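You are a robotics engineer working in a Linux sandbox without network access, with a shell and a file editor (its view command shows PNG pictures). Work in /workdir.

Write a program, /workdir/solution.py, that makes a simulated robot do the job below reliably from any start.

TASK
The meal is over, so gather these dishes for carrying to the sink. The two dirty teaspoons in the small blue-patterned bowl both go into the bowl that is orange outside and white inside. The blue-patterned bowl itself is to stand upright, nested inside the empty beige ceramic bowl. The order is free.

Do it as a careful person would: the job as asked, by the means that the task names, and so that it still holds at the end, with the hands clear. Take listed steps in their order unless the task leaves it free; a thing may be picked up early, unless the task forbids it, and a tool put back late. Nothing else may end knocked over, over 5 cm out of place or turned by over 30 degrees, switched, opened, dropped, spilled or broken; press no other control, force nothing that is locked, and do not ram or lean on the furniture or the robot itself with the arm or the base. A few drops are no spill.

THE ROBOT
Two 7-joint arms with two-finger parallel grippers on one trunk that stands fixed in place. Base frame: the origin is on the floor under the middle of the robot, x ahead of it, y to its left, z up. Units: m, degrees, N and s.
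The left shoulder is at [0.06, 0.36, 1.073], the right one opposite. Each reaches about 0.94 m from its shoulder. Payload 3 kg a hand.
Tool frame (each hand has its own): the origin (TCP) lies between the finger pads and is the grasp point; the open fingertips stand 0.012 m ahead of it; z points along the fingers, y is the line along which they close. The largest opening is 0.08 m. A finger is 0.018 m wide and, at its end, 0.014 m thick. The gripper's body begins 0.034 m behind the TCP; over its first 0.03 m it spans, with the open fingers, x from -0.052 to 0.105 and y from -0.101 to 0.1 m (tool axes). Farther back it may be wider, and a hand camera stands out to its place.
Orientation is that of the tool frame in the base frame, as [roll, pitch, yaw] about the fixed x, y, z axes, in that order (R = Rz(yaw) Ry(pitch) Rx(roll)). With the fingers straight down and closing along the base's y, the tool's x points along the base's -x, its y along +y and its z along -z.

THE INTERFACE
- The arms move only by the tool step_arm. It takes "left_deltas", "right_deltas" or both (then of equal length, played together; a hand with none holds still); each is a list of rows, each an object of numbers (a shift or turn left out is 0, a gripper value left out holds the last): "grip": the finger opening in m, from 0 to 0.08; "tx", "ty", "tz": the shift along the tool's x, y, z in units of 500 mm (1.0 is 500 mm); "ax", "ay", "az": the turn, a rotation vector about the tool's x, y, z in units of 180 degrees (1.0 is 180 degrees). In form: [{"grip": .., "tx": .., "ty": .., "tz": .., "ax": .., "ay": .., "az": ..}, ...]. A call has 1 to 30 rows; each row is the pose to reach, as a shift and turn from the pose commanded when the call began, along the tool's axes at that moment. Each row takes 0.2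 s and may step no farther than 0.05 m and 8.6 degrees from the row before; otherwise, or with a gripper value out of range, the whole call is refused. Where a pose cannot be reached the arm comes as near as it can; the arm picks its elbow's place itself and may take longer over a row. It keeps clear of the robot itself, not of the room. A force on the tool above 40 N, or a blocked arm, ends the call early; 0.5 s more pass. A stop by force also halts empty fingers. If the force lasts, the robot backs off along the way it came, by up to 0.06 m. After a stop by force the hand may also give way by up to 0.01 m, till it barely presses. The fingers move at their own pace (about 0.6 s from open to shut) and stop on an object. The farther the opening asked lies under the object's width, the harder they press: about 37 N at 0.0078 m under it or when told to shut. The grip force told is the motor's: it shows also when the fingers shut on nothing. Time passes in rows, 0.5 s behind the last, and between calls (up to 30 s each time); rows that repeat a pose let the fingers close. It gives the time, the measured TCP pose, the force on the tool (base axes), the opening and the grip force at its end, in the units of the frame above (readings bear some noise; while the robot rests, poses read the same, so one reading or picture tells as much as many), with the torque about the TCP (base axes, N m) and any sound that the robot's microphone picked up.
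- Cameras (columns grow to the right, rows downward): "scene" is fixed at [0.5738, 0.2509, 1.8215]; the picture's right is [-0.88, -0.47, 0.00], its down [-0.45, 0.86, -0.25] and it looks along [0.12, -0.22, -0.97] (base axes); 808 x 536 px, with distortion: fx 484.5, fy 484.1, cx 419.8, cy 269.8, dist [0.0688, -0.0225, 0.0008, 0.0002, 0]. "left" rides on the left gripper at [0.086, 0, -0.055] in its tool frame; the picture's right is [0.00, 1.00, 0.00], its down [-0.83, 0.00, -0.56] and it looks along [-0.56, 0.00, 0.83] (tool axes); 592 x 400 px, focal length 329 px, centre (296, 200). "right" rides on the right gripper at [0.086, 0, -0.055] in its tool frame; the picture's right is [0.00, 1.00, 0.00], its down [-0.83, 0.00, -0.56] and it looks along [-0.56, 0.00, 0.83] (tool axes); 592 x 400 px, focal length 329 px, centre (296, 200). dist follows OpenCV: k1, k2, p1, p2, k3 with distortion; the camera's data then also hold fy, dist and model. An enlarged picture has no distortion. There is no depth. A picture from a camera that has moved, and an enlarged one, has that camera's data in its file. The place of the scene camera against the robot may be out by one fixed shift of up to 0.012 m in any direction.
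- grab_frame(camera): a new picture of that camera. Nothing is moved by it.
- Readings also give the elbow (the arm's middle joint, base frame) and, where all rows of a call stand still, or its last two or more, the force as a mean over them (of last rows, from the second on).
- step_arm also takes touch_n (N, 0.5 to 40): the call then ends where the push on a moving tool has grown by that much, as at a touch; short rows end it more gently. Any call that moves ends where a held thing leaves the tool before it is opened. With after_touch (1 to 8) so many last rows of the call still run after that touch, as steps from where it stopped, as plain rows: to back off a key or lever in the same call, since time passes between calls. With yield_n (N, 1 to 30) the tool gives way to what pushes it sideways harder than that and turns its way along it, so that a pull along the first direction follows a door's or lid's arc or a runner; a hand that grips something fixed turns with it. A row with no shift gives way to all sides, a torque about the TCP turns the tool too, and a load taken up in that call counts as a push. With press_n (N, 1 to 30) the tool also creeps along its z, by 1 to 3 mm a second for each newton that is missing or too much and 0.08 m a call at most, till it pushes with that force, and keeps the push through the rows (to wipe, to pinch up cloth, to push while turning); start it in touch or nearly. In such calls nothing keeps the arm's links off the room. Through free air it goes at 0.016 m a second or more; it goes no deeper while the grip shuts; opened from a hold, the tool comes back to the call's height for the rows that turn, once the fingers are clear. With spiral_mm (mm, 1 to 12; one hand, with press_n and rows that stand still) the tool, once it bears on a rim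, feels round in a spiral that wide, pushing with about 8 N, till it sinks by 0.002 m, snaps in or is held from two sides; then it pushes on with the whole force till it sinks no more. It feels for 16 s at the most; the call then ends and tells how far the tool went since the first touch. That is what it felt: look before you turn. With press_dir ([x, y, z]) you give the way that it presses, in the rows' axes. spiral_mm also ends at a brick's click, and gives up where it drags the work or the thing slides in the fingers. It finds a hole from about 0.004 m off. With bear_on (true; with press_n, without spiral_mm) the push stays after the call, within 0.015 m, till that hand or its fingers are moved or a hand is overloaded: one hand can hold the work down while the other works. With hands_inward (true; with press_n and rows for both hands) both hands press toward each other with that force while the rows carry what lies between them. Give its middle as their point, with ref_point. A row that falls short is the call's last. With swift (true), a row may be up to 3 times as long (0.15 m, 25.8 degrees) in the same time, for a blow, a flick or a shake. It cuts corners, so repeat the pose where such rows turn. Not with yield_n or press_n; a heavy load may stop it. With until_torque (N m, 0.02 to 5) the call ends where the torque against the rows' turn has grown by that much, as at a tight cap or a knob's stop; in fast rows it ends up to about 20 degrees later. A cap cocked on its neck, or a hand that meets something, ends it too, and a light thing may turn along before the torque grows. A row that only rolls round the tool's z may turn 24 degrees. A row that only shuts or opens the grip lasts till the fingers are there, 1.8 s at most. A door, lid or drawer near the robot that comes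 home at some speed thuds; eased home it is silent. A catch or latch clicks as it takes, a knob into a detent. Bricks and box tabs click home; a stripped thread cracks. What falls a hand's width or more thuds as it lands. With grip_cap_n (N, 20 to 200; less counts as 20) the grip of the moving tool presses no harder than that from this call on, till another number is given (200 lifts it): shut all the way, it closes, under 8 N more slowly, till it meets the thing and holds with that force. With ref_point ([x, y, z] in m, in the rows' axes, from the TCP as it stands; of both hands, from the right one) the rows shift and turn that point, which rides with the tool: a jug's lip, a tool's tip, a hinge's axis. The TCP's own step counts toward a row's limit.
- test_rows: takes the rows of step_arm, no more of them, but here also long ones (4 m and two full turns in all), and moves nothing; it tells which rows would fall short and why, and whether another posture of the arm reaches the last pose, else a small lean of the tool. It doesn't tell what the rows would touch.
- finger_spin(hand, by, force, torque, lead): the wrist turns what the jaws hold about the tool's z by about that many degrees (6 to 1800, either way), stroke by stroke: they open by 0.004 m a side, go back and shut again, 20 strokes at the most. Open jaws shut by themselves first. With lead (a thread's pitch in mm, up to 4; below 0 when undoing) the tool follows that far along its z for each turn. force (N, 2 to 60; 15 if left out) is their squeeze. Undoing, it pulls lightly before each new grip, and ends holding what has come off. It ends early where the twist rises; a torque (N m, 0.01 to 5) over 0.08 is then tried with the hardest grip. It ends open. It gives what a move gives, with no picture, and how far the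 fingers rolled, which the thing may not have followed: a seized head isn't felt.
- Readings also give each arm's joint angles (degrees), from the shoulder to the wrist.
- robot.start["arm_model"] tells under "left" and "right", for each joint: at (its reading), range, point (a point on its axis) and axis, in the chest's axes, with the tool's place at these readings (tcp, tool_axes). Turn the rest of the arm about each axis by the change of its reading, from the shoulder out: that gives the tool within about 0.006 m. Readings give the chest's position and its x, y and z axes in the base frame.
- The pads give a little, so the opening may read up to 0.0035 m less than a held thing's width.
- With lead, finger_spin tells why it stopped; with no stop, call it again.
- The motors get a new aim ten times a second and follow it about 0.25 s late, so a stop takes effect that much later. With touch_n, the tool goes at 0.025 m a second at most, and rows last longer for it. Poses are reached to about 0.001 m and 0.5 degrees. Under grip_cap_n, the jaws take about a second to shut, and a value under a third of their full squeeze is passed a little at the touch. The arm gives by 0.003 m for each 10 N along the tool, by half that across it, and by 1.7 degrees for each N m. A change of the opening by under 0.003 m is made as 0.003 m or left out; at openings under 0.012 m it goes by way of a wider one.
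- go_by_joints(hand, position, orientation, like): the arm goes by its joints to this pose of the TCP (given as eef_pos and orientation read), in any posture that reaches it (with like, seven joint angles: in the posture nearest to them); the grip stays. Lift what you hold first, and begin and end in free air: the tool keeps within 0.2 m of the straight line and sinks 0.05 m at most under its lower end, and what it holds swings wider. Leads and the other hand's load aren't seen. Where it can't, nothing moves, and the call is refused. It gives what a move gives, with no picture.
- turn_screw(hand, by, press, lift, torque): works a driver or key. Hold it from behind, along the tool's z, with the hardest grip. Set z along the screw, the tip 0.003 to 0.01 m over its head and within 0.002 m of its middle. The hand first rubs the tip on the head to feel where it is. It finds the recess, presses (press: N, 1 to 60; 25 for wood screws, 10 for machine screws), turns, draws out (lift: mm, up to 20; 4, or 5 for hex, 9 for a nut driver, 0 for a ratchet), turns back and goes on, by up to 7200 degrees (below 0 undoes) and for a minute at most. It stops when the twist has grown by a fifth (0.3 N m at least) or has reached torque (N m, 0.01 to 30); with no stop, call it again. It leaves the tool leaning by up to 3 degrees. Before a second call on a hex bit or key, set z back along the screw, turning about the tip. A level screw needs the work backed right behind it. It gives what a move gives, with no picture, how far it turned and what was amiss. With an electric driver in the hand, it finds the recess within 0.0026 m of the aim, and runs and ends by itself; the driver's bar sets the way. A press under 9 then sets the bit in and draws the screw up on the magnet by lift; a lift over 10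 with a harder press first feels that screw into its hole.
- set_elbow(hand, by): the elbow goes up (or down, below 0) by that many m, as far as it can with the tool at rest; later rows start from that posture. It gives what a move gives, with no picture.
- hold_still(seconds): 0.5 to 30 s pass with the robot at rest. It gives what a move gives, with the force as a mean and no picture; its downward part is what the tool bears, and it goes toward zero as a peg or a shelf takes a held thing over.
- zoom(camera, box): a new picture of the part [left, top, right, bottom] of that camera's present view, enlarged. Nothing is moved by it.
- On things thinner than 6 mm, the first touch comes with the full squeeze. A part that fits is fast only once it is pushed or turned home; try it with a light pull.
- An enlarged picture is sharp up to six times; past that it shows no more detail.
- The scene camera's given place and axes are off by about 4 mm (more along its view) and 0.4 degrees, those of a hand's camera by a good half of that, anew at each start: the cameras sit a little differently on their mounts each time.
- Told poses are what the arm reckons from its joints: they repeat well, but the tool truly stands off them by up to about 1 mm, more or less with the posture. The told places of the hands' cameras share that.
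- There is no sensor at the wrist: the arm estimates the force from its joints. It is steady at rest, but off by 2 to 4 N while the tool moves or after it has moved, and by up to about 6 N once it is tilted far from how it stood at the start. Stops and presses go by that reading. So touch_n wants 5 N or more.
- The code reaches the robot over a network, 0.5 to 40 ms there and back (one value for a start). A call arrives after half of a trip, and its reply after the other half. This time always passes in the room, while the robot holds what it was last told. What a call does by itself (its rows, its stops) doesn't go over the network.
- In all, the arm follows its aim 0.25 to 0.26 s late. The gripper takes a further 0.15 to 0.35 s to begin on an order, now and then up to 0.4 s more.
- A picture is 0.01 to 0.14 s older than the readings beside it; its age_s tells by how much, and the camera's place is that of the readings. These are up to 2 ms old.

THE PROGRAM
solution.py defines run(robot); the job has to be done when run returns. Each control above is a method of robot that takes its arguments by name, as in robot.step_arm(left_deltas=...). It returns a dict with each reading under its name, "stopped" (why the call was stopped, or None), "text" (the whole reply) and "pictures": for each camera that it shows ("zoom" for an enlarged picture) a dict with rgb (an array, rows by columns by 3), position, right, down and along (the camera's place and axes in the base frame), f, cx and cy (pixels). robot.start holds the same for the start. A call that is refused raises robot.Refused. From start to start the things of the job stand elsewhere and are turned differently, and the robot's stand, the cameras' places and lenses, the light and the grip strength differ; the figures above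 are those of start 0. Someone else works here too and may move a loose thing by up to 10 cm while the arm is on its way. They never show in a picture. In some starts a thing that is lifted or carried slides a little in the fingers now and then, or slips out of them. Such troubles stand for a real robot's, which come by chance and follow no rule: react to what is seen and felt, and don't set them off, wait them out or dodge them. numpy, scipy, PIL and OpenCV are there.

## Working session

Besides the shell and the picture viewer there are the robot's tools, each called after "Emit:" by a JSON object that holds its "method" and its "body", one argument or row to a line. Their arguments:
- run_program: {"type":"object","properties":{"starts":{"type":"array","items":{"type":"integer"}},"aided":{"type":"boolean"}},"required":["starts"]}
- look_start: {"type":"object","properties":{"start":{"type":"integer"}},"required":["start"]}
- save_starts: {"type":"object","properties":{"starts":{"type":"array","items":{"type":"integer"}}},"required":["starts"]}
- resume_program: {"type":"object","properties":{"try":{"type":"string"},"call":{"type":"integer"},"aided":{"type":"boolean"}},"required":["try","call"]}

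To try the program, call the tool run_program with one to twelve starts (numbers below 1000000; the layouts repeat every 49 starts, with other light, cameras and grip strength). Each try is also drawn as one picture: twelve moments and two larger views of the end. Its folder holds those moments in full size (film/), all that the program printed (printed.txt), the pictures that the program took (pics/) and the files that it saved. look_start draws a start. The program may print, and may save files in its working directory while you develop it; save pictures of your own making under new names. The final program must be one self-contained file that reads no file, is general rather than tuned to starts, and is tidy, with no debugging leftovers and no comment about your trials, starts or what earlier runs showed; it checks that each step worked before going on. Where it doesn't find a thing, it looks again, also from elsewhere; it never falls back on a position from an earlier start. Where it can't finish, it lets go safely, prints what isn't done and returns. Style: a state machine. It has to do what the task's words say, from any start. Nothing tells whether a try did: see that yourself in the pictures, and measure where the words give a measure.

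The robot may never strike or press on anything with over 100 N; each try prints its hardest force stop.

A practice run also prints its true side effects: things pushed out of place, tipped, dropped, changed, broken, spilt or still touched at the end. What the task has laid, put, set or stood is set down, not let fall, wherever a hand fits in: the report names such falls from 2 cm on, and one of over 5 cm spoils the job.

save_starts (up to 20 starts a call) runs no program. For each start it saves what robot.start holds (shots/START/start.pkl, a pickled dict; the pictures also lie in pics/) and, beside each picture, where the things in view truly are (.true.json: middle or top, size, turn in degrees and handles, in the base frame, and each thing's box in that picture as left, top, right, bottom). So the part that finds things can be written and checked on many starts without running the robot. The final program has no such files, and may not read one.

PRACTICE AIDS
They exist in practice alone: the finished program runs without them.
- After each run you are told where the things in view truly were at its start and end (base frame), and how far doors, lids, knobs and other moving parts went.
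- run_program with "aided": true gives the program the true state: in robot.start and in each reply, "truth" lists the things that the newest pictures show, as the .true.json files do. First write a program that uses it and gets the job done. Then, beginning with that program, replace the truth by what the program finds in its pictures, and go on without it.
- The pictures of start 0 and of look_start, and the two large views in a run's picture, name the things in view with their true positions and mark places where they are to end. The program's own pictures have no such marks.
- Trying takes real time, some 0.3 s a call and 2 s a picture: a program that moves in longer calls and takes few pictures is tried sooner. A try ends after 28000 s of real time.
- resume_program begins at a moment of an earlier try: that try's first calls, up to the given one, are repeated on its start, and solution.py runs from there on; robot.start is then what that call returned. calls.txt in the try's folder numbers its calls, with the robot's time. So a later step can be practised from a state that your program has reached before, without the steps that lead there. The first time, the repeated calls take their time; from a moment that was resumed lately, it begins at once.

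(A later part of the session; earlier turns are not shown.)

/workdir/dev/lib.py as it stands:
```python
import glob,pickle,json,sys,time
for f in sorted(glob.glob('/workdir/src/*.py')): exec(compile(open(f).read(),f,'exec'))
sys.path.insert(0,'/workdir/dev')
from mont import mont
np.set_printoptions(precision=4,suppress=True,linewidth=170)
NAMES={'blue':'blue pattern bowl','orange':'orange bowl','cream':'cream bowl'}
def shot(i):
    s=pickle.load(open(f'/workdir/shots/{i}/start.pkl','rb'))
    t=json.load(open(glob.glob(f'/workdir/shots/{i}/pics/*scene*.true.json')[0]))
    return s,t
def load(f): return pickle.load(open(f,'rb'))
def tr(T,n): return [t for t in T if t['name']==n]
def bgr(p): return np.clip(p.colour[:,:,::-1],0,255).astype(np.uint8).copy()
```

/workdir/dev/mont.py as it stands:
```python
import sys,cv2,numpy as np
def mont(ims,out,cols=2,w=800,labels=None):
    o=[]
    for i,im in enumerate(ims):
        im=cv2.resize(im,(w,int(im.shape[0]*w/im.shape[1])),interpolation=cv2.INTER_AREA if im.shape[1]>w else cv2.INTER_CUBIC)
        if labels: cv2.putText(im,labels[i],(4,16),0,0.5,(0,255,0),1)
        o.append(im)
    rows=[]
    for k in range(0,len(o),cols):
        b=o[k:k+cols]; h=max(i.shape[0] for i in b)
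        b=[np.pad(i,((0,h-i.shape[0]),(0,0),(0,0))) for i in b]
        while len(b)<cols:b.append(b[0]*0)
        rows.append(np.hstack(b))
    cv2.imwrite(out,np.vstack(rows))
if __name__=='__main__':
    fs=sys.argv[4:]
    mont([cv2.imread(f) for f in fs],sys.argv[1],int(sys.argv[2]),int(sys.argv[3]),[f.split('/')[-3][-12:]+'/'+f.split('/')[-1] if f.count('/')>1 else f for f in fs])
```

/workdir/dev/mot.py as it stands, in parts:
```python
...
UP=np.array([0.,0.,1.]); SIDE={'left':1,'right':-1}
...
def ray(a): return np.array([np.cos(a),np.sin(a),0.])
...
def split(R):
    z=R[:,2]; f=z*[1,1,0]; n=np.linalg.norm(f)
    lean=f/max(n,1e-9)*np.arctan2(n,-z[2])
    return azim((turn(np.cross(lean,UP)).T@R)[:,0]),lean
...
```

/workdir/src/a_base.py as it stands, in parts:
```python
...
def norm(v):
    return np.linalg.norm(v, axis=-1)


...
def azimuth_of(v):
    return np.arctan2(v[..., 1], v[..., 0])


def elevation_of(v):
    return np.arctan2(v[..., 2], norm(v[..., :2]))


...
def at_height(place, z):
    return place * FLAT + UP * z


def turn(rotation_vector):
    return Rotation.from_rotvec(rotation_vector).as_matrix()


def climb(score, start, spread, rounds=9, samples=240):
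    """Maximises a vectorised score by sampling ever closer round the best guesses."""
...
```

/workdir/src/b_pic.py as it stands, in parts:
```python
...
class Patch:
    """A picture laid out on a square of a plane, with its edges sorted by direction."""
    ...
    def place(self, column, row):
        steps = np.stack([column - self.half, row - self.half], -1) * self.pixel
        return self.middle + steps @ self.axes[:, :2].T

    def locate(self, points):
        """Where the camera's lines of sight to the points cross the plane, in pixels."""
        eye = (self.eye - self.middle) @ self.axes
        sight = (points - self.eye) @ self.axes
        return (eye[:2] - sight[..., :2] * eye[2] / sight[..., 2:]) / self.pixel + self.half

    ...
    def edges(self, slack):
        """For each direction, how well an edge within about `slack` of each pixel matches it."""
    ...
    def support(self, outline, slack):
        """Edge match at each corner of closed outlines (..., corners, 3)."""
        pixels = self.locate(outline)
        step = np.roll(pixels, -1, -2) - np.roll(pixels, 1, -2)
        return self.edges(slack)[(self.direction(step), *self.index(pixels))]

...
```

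```bash
cd /workdir; cat > src/d_spoon.py <<'EOF'


# ---------------------------------------------------------------- spoons

HALF_SPOON = 0.071


def teaspoon_outline():
    """Corners round a teaspoon: x runs from its head to its handle's end, z out of its hollow."""
    sweep = np.linspace(0, 0.9 * np.pi, 20)
    head = np.stack([-0.048 - 0.023 * np.cos(sweep), 0.015 * np.sin(sweep), 0 * sweep], -1)
    handle = np.array([(-24, 3.7, 0), (-18, 2.7, 2), (-8, 2.4, 5.5), (5, 2.8, 5), (20, 4, 4),
                       (40, 5.3, 3), (60, 6.3, 1.8), (66, 5.4, 1.3), (69.5, 3.2, 1), (71, 0, 1)])
    side = np.vstack([head, handle / 1000])
    way = np.r_[0, np.cumsum(norm(np.diff(side, axis=0)))]
    side = np.stack([np.interp(np.linspace(0, way[-1], 45), way, c) for c in side.T], -1)
    return np.vstack([side, side[-2:0:-1] * [1, -1, 1]])


OUTLINE = teaspoon_outline()
HEAD = OUTLINE[:, 0] < -0.025


def spoon_outline(poses):
    """Outlines for poses (x, y, z, azimuth and elevation of the handle, roll)."""
    along = ray(poses[..., 3], poses[..., 4])
    level = ray(poses[..., 3] + np.pi / 2)
    across = level * np.cos(poses[..., 5:]) + np.cross(along, level) * np.sin(poses[..., 5:])
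    return poses[..., None, :3] + OUTLINE @ np.stack([along, across, np.cross(along, across)], -2)


class Spoon:
    def __init__(self, pose, match, head_match):
        self.pose, self.match, self.head_match = pose, match, head_match
        self.middle, self.along = pose[:3], ray(pose[3], pose[4])

    def at(self, distance):
        return self.middle + np.multiply.outer(distance, self.along)


def spoon_shadows(patch, count):
    """Head tips and handle ends, on the patch's plane, of the most spoon-like outlines."""
    azimuths = np.arange(0, 360, 4) * DEG
    best = np.zeros((len(azimuths), patch.size, patch.size), np.float32)
    scales = np.zeros(best.shape, np.float32)
    for k, azimuth in enumerate(azimuths):
        for scale in (0.72, 0.8, 0.88, 0.96, 1.04):
            flat = (OUTLINE * [scale, 0.95, 0]) @ turn(UP * azimuth).T
            match = patch.sweep(flat[:, :2], 0.0016)
            scales[k][match > best[k]] = scale
            best[k] = np.maximum(best[k], match)
    rows, columns = np.mgrid[:patch.size, :patch.size]
    found = []
    for _ in range(count):
        k, row, column = np.unravel_index(np.argmax(best), best.shape)
        middle, half = patch.place(column, row), ray(azimuths[k]) * HALF_SPOON * scales[k, row, column]
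        found.append((middle - half, middle + half,best[k,row,column]))
        near = np.hypot(rows - row, columns - column) * patch.pixel < 0.009
        for other in range(k - 2, k + 3):
            best[other % len(azimuths)][near] = 0
    return found


def spoon_match(patches, poses, slack):
    outlines = spoon_outline(poses)
    return np.mean([patch.support(outlines, slack) for patch in patches], 0)


def raise_spoon(patches, eye, tip, end):
    """The pose along the lines of sight to a spoon's two ends that suits all patches best."""
    heights = np.arange(TABLE + 0.002, TABLE + 0.125, 0.004)[:, None]
    tips, ends = (eye + (p - eye) * (heights - eye[2]) / (p[2] - eye[2]) for p in (tip, end))
    tips, ends = np.repeat(tips, len(heights), 0), np.tile(ends, (len(heights), 1))
    span = ends - tips
    poses = np.c_[(tips + ends) / 2, azimuth_of(span), elevation_of(span), np.zeros(len(span))]
    misfit = np.abs(norm(span) - 2 * HALF_SPOON)
    values = spoon_match(patches, poses, 0.0025).mean(-1) - 10 * np.maximum(misfit - 0.008, 0)
    return poses[np.argmax(values)], values.max()


def fit_spoon(patches, pose):
    for slack, share in ((0.0016, 1.0), (0.0008, 0.4)):
        spread = np.array([0.002, 0.002, 0.003, 2 * DEG, 3 * DEG, 15 * DEG]) * share
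        pose, value = climb(lambda poses: spoon_match(patches, poses, slack).mean(-1), pose, spread)
    return Spoon(pose, value, spoon_match(patches, pose, 0.0008)[HEAD].mean())


def find_spoons(cameras, around, half):
    """Teaspoons near a place, from pictures taken at different spots above it, best first."""
    middle = at_height(around, TABLE + 0.035)
    guesses = []
    patches = [Patch(camera, middle, half + 0.02, 0.0006) for camera in cameras]
    for camera in cameras:
        coarse = Patch(camera, middle, half, 0.0011)
        guesses += [raise_spoon(patches, coarse.eye, *ends[:2]) for ends in spoon_shadows(coarse, 12)]
    fits = []
    for pose, _ in sorted(guesses, key=lambda guess: -guess[1]):
        guess = Spoon(pose, 0, 0)
        if len(fits) < 6 and not any(spoon_gap(guess, other) < 0.005 for other in fits):
            fits.append(fit_spoon(patches, pose))
    return sorted(fits, key=lambda spoon: -spoon.match)


def spoon_gap(one, other):
    ends = np.array([-HALF_SPOON, HALF_SPOON])
    return norm(one.at(ends) - other.at(ends)).max()
EOF
cat > dev/t4.py <<'EOF'
exec(open('/workdir/dev/lib.py').read())
def tsp(T): return [Spoon(np.r_[t['centre'],np.radians([t['yaw'],t['tilt']]),0],0,0) for t in tr(T,'dirty teaspoon')]
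def draw(p,sp,col=(0,255,0)):
    im=bgr(p)
    for i,s in enumerate(sp):
        px=p.locate(spoon_outline(s.pose)); c=[(0,255,0),(0,0,255),(255,0,0),(0,255,255),(255,0,255),(255,255,0)][i%6]
        for q in px: cv2.circle(im,(int(q[0]),int(q[1])),1,c,-1)
    return im
if __name__=='__main__':
  ims=[];L=[]
  for f in sorted(glob.glob(sys.argv[1]))[::int(sys.argv[2])]:
    n=int(f.split('/')[-1][:3]); g=glob.glob(f.rsplit('/',1)[0]+f'/{n+1:03d}_*')[0]
    A,Bb=load(f),load(g); b=np.array(tr(A['truth'],NAMES['blue'])[0]['centre'])
    t0=time.time(); sp=find_spoons([A['cam'],Bb['cam']],b,0.125); dt=time.time()-t0
    T=[s for s in tsp(A['truth']) if gap(s.middle,b)<0.12]
    print(f[5:-15],len(T),f'{dt:.1f}s',' | '.join(f'{s.match:.2f} h{s.head_match:.2f} e{min([spoon_gap(s,t) for t in T]+[1])*1000:.0f} y{s.pose[3]/DEG:.0f} el{s.pose[4]/DEG:.0f} r{s.pose[5]/DEG:.0f}' for s in sp[:4]))
    ims.append(draw(Patch(A['cam'],at_height(b,0.785),0.125,0.0006),sp[:len(T)])); L.append(f[5:-15])
  mont(ims[:15],'dev/v.png',5,390,L)
EOF
time python3 dev/t4.py 'runs/007*/*topA.pkl' 2
```

```text
007_start11/003 2 2.4s 0.63 h0.59 e4 y-105 el22 r-3 | 0.63 h0.59 e4 y-105 el22 r-3 | 0.63 h0.59 e4 y-105 el22 r-3 | 0.55 h0.32 e7 y-64 el25 r-14
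007_start11/020 1 2.4s 0.62 h0.54 e3 y-61 el26 r3 | 0.61 h0.55 e4 y-61 el26 r3 | 0.61 h0.55 e4 y-61 el26 r3 | 0.42 h0.26 e107 y-89 el-10 r7
007_start14/014 1 2.3s 0.63 h0.52 e4 y-64 el27 r-6 | 0.63 h0.52 e4 y-64 el27 r-5 | 0.63 h0.52 e4 y-64 el27 r-5 | 0.63 h0.52 e4 y-64 el27 r-4
007_start15/014 1 2.0s 0.69 h0.63 e3 y-64 el27 r-2 | 0.69 h0.62 e3 y-64 el27 r-2 | 0.69 h0.62 e3 y-64 el27 r-1 | 0.47 h0.39 e70 y-68 el-12 r-9
007_start16/014 1 2.1s 0.66 h0.59 e4 y-64 el27 r3 | 0.66 h0.60 e4 y-64 el27 r1 | 0.66 h0.58 e4 y-64 el27 r2 | 0.45 h0.34 e93 y-88 el-16 r5
007_start17/014 1 2.1s 0.62 h0.53 e7 y-64 el26 r2 | 0.62 h0.52 e8 y-64 el25 r2 | 0.62 h0.52 e8 y-64 el26 r2 | 0.62 h0.53 e8 y-64 el25 r2
007_start18/014 1 1.9s 0.61 h0.52 e2 y-64 el27 r3 | 0.61 h0.52 e2 y-64 el27 r2 | 0.61 h0.52 e2 y-64 el27 r2 | 0.43 h0.28 e64 y-68 el-15 r-4
007_start19/014 1 2.0s 0.69 h0.59 e4 y-64 el27 r-2 | 0.69 h0.61 e5 y-64 el26 r-5 | 0.69 h0.59 e4 y-64 el27 r-1 | 0.69 h0.59 e4 y-64 el27 r-2
007_start20/014 1 2.1s 0.67 h0.59 e7 y-64 el27 r-0 | 0.67 h0.58 e7 y-64 el27 r-1 | 0.67 h0.58 e7 y-64 el27 r-1 | 0.67 h0.58 e7 y-64 el27 r-1
007_start21/014 1 2.1s 0.64 h0.51 e4 y-64 el26 r1 | 0.64 h0.52 e4 y-64 el26 r0 | 0.64 h0.51 e4 y-64 el26 r1 | 0.64 h0.51 e3 y-64 el26 r0
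007_start22/014 1 2.1s 0.66 h0.58 e3 y-63 el26 r1 | 0.66 h0.57 e3 y-64 el26 r0 | 0.66 h0.57 e3 y-63 el26 r0 | 0.45 h0.38 e64 y-67 el-9 r-9
007_start5/003 2 2.1s 0.63 h0.62 e9 y-105 el22 r-2 | 0.63 h0.63 e8 y-105 el22 r-2 | 0.60 h0.40 e6 y-64 el25 r-11 | 0.59 h0.40 e6 y-64 el25 r-11
007_start8/003 2 2.0s 0.67 h0.62 e4 y-105 el22 r-4 | 0.67 h0.63 e3 y-105 el22 r-4 | 0.67 h0.63 e4 y-105 el23 r-2 | 0.58 h0.38 e7 y-64 el24 r-9
real	0m28.391s
user	0m28.274s
sys	0m0.440s
```

View /workdir/dev/v.png

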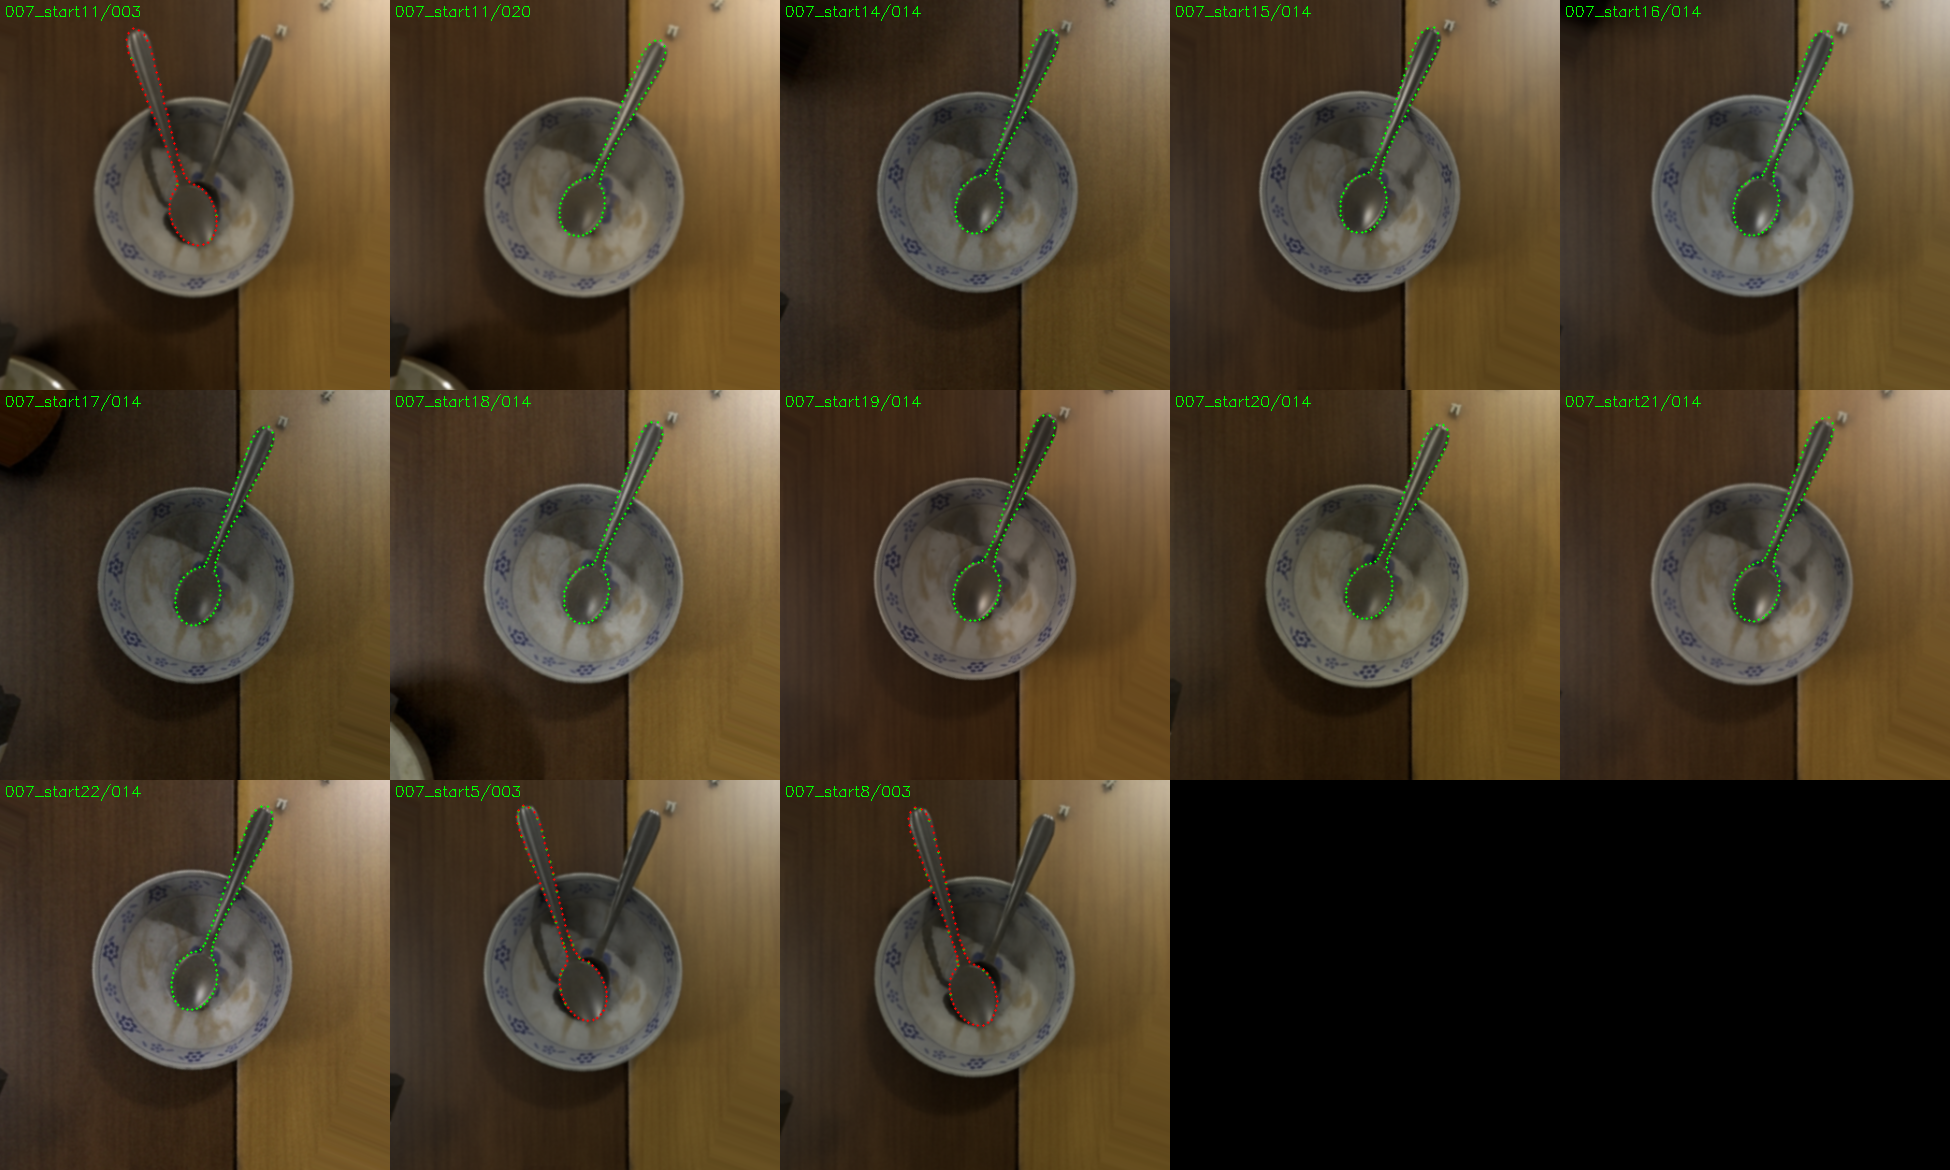

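```bash
cd /workdir; cat > dev/t5.py <<'EOF'
exec(open('/workdir/dev/t4.py').read().split("if __name__")[0])
from scipy.optimize import minimize
D=[]
for f in sorted(glob.glob('runs/00[67]*/*topA.pkl'))[::3]:
    n=int(f.split('/')[-1][:3]); g=glob.glob(f.rsplit('/',1)[0]+f'/{n+1:03d}_*')[0]
    A,Bb=load(f),load(g); b=np.array(tr(A['truth'],NAMES['blue'])[0]['centre'])
    T=sorted([s for s in tsp(A['truth']) if gap(s.middle,b)<0.06],key=lambda s:s.pose[4])
    if not T: continue
    P=[Patch(d['cam'],at_height(T[0].middle,0.785),0.085,0.0006) for d in (A,Bb)]
    s=fit_spoon(P,T[0].pose); s=fit_spoon(P,s.pose)
    for p in P: p.maps={0.0008:p.edges(0.0008).astype(np.float16),0.0016:p.edges(0.0016).astype(np.float16)}; p.colour=p.shade=None
    D.append([P,s])
print(len(D),np.mean([s.match for _,s in D]))
def model(q):
    sweep = np.linspace(0, 0.9 * np.pi, 20)
    head = np.stack([q[0] - q[1] * np.cos(sweep), q[2] * np.sin(sweep)*(1+q[3]/10*np.cos(sweep)), q[4]+q[5]*np.cos(sweep)], -1)
    handle = np.array([(-23, q[6], q[14]), (-18, q[7], q[15]), (-8, q[8], q[16]), (5, q[9], q[17]), (20, q[10], q[18]),
                       (40, q[11], q[19]), (60, q[12], q[20]), (66, q[13], q[20]), (q[21]-1, q[22], q[20]), (q[21], 0, q[20])])
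    side = np.vstack([head, handle])/1000
    way = np.r_[0, np.cumsum(norm(np.diff(side, axis=0)))]
    side = np.stack([np.interp(np.linspace(0, way[-1], 45), way, c) for c in side.T], -1)
    return np.vstack([side, side[-2:0:-1] * [1, -1, 1]])
q=np.array([-48,23,15,0,0,0,3.7,2.7,2.4,2.8,4,5.3,6.3,5.4,0,2,5.5,5,4,3,1.5,71,3.2])
def sc(Q):
    global OUTLINE
    out=[]
    for q in Q:
        OUTLINE=model(q); out.append(np.mean([spoon_match(P,s.pose,0.0008).astype(float).mean() for P,s in D]))
    return np.array(out)
for it in range(3):
    for rep in range(2):
      for j in range(len(q)):
        Q=np.tile(q,(7,1)); Q[:,j]+=np.array([0,-.2,.2,-.5,.5,-1,1])*(2 if 14<=j<=20 or j in(4,5) else 1); q=Q[np.argmax(sc(Q))]
    v=sc([q])
    for d in D: d[1]=fit_spoon(d[0],d[1].pose)
    print(v,np.mean([s.match for _,s in D]),q.round(1).tolist())
print(np.mean([spoon_match(P,s.pose,0.0008) for P,s in D],0).astype(float).round(1))
EOF
time python3 dev/t5.py
```

```text
21 0.6249483
[0.62] 0.632 [-48.0, 23.2, 15.0, -0.2, 0.0, 0.0, 3.2, 2.7, 2.4, 2.8, 4.0, 5.3, 6.5, 5.2, 0.4, 2.0, 5.5, 5.0, 4.4, 3.4, 1.1, 70.8, 3.4]
[0.6318] 0.633 [-48.0, 23.2, 15.0, -0.2, 0.0, 0.0, 3.2, 2.7, 2.4, 2.8, 4.0, 5.3, 6.5, 5.2, 0.4, 2.0, 5.5, 5.0, 4.4, 3.4, 1.1, 70.8, 3.4]
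[0.6327] 0.633 [-48.0, 23.2, 15.0, -0.2, 0.0, 0.0, 3.2, 2.7, 2.4, 2.8, 4.0, 5.3, 6.5, 5.2, 0.4, 2.0, 5.5, 5.0, 4.4, 3.4, 1.1, 70.8, 3.4]
[0.5 0.6 0.5 0.6 0.5 0.5 0.4 0.4 0.6 0.6 0.7 0.7 0.7 0.7 0.7 0.7 0.4 0.4 0.5 0.6 0.8 0.8 0.8 0.8 0.8 0.8 0.7 0.7 0.6 0.7 0.6 0.4 0.6 0.7 0.7 0.7 0.7 0.7 0.7 0.7 0.7 0.5
 0.7 0.5 0.6 0.6 0.8 0.8 0.7 0.7 0.8 0.8 0.7 0.8 0.8 0.7 0.8 0.5 0.6 0.7 0.6 0.6 0.6 0.8 0.8 0.6 0.7 0.7 0.6 0.6 0.7 0.6 0.3 0.3 0.5 0.5 0.6 0.4 0.5 0.6 0.6 0.7 0.7 0.6
 0.5 0.5 0.7 0.5]
real	0m12.215s
user	0m12.166s
sys	0m0.220s
```

```bash
cd /workdir; python3 - <<'EOF'
import re
s=open('src/d_spoon.py').read()
s=s.replace("(-24, 3.7, 0), (-18, 2.7, 2), (-8, 2.4, 5.5), (5, 2.8, 5), (20, 4, 4),","(-23, 3.2, 0.4), (-18, 2.7, 2), (-8, 2.4, 5.5), (5, 2.8, 5), (20, 4, 4.4),")
s=s.replace("(40, 5.3, 3), (60, 6.3, 1.8), (66, 5.4, 1.3), (69.5, 3.2, 1), (71, 0, 1)","(40, 5.3, 3.4), (60, 6.5, 1.2), (66, 5.2, 1), (70, 3.2, 1), (71, 0, 1)")
open('src/d_spoon.py','w').write(s)
EOF
cat > dev/t6.py <<'EOF'
exec(open('/workdir/dev/t4.py').read().split("if __name__")[0])
def held_outline(q,tcp,R,roll):
    # q: pitch, slide, offset
    pitch=q[...,0:1]
    along=R[:,0]*np.cos(pitch)-R[:,2]*np.sin(pitch)
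    normal=np.cross(along,R[:,1])*-1
    across=R[:,1]*np.cos(roll)+normal*np.sin(roll)
    mid=tcp-along*q[...,1:2]+normal*q[...,2:3]
    return mid[...,None,:]+OUTLINE@np.stack([along,across,np.cross(along,-across)],-2),mid,along
ims=[];L=[]
for f in sorted(glob.glob('runs/007*/*left_h*.pkl')):
    d=load(f); r=d['r']; tcp=np.array(r['right_eef_pos']); R=Rotation.from_euler('xyz',r['right_orientation'],degrees=True).as_matrix()
    if r['right_gripper_width']<0.001: continue
    T=min(tsp(d['truth']),key=lambda s:norm(s.middle-tcp))
    p=Patch(d['cam'],tcp-R[:,0]*0.04+R[:,2]*0.05,0.1,0.0006,np.column_stack([-R[:,0],R[:,2],R[:,1]]))
    free=OUTLINE[:,0]<0.025
    best=[]
    t0=time.time()
    for roll in ((0,) if r['right_gripper_width']>0.007 else (np.pi/2,-np.pi/2)):
        G=np.stack(np.meshgrid(np.arange(-10,100,1.5)*DEG,np.arange(0.025,0.07,0.003),np.arange(-0.012,0.0121,0.002)),-1).reshape(-1,3)
        sc=lambda q,sl=0.0012:p.support(held_outline(q,tcp,R,roll)[0],sl)[...,free].mean(-1)
        v=sc(G); q,val=climb(lambda q:sc(q,0.0008),G[np.argmax(v)],[DEG,0.002,0.001],6,120)
        best.append((val,q,roll,v[np.abs(G[:,0]-q[0])>0.2].max(),v.max()))
    val,q,roll,oth,vm=max(best,key=lambda b:b[0])
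    o,mid,al=held_outline(q,tcp,R,roll)
    print(f[5:-4],r['right_gripper_width'],f'{val:.2f} {vm:.2f} oth {oth:.2f} pitch {q[0]/DEG:.0f} sl {q[1]*1000:.0f} off {q[2]*1000:.0f}',((mid-al*0.071-T.at(-0.071))*1000).round(0),round(time.time()-t0,1))
    im=bgr(p)
    for u in p.locate(o): cv2.circle(im,(int(u[0]),int(u[1])),1,(0,255,0),-1)
    ims.append(im);L.append(f[9:-4])
mont(ims[::2][:18],'dev/v.png',6,320,L[::2])
EOF
python3 dev/t6.py
```

```text
007_start11/009_left_held 0.0112 0.63 0.68 oth 0.56 pitch 26 sl 44 off -6 [0. 1. 1.] 0.3
007_start11/011_left_half 0.0112 0.54 0.62 oth 0.36 pitch 26 sl 43 off -6 [-0.  1.  1.] 0.2
007_start11/026_left_held 0.0109 0.51 0.56 oth 0.51 pitch 27 sl 46 off -6 [ 7. -4.  6.] 0.2
007_start11/028_left_half 0.0109 0.46 0.48 oth 0.40 pitch 27 sl 46 off -8 [ 6. -4.  4.] 0.2
007_start14/009_left_held 0.0115 0.73 0.74 oth 0.50 pitch 23 sl 45 off -0 [1. 2. 6.] 0.2
007_start14/011_left_half 0.0115 0.60 0.65 oth 0.38 pitch 24 sl 46 off -1 [1. 2. 4.] 0.2
007_start14/020_left_held 0.011 0.66 0.73 oth 0.44 pitch 28 sl 43 off -1 [ 3. -5.  4.] 0.2
007_start14/022_left_half 0.011 0.65 0.64 oth 0.48 pitch 27 sl 46 off -4 [ 5. -5.  2.] 0.2
007_start15/009_left_held 0.0114 0.69 0.70 oth 0.53 pitch 23 sl 41 off -1 [-2.  0.  7.] 0.2
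007_start15/011_left_half 0.0114 0.51 0.58 oth 0.34 pitch 21 sl 43 off -5 [0. 2. 6.] 0.3
007_start15/020_left_held 0.0114 0.63 0.66 oth 0.48 pitch 27 sl 43 off -1 [-1.  1.  5.] 0.2
007_start15/022_left_half 0.0114 0.63 0.68 oth 0.44 pitch 27 sl 43 off -1 [-1.  1.  5.] 0.2
007_start16/009_left_held 0.0113 0.71 0.75 oth 0.45 pitch 23 sl 43 off -6 [-2. -0.  1.] 0.2
007_start16/011_left_half 0.0113 0.65 0.66 oth 0.40 pitch 24 sl 45 off -5 [-0.  0. -1.] 0.2
007_start16/020_left_held 0.0115 0.72 0.75 oth 0.48 pitch 27 sl 44 off -7 [-0. -1.  0.] 0.2
007_start16/022_left_half 0.0115 0.65 0.70 oth 0.40 pitch 27 sl 43 off -7 [-0. -1.  1.] 0.2
007_start17/009_left_held 0.011 0.70 0.71 oth 0.51 pitch 23 sl 48 off -4 [ 6. -2.  2.] 0.2
007_start17/011_left_half 0.011 0.52 0.59 oth 0.41 pitch 24 sl 46 off -0 [ 5. -3.  3.] 0.2
007_start17/020_left_held 0.002 0.70 0.69 oth 0.33 pitch 29 sl 48 off 5 [62. 29. 36.] 0.3
007_start17/022_left_half 0.002 0.73 0.69 oth 0.33 pitch 30 sl 49 off 6 [55. 26. 21.] 0.3
007_start18/009_left_held 0.0111 0.73 0.72 oth 0.43 pitch 22 sl 41 off -0 [-2.  2.  7.] 0.2
007_start18/011_left_half 0.0111 0.59 0.67 oth 0.39 pitch 24 sl 44 off 1 [-1.  2.  4.] 0.2
007_start18/020_left_held 0.0108 0.64 0.69 oth 0.50 pitch 29 sl 40 off 1 [ 0. -4.  4.] 0.2
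007_start18/022_left_half 0.0108 0.59 0.61 oth 0.44 pitch 26 sl 44 off -2 [ 3. -2.  3.] 0.2
007_start19/009_left_held 0.0113 0.64 0.65 oth 0.43 pitch 23 sl 42 off -9 [-3. -2. -1.] 0.2
007_start19/011_left_half 0.0113 0.55 0.63 oth 0.33 pitch 21 sl 41 off -12 [-4. -2. -1.] 0.2
007_start19/020_left_held 0.0113 0.56 0.61 oth 0.42 pitch 26 sl 42 off -10 [-2. -3. -1.] 0.2
007_start19/022_left_half 0.0113 0.57 0.63 oth 0.40 pitch 28 sl 43 off -8 [-3. -3. -3.] 0.2
007_start20/009_left_held 0.0106 0.63 0.69 oth 0.42 pitch 24 sl 40 off -1 [2. 2. 6.] 0.2
007_start20/011_left_half 0.0106 0.56 0.62 oth 0.50 pitch 25 sl 40 off 0 [2. 2. 6.] 0.2
007_start20/020_left_held 0.0106 0.45 0.52 oth 0.44 pitch 28 sl 49 off 0 [10. -4.  6.] 0.2
007_start20/022_left_half 0.0106 0.47 0.48 oth 0.39 pitch 26 sl 45 off -1 [ 8. -4. 10.] 0.2
007_start21/009_left_held 0.011 0.64 0.67 oth 0.43 pitch 23 sl 48 off -4 [ 2.  1. -0.] 0.2
007_start21/011_left_half 0.011 0.52 0.60 oth 0.38 pitch 24 sl 49 off -2 [ 3.  2. -2.] 0.2
007_start21/020_left_held 0.0113 0.62 0.64 oth 0.38 pitch 26 sl 50 off -6 [ 3. -0. -2.] 0.2
007_start21/022_left_half 0.0113 0.59 0.65 oth 0.40 pitch 28 sl 49 off -5 [ 1. -1. -3.] 0.2
007_start22/009_left_held 0.0109 0.60 0.64 oth 0.45 pitch 23 sl 39 off -6 [-2. -1.  2.] 0.2
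007_start22/011_left_half 0.0103 0.46 0.54 oth 0.35 pitch 25 sl 38 off -5 [-1. -1.  0.] 0.2
007_start22/026_left_held 0.0096 0.48 0.51 oth 0.32 pitch 25 sl 34 off -11 [-2. -1.  4.] 0.2
007_start22/028_left_half 0.0096 0.59 0.64 oth 0.40 pitch 28 sl 36 off -7 [-2. -1.  0.] 0.2
007_start5/009_left_held 0.011 0.61 0.64 oth 0.47 pitch 24 sl 38 off -3 [-4. -0.  4.] 0.2
007_start5/011_left_half 0.011 0.47 0.53 oth 0.40 pitch 25 sl 42 off -2 [-1.  2.  3.] 0.2
007_start5/020_left_held 0.011 0.55 0.57 oth 0.39 pitch 29 sl 44 off -4 [ 2. -6. -0.] 0.2
007_start5/022_left_half 0.011 0.54 0.56 oth 0.36 pitch 27 sl 44 off -6 [ 2. -5.  1.] 0.2
007_start8/009_left_held 0.011 0.63 0.69 oth 0.45 pitch 25 sl 42 off -5 [-0. -6. -1.] 0.2
007_start8/011_left_half 0.011 0.54 0.59 oth 0.48 pitch 23 sl 44 off -9 [ 1. -4. -1.] 0.2
007_start8/020_left_held 0.002 0.70 0.75 oth 0.37 pitch 21 sl 45 off -5 [61. 29. 41.] 0.3
007_start8/022_left_half 0.002 0.65 0.63 oth 0.30 pitch 22 sl 48 off -4 [55. 26. 23.] 0.3
```

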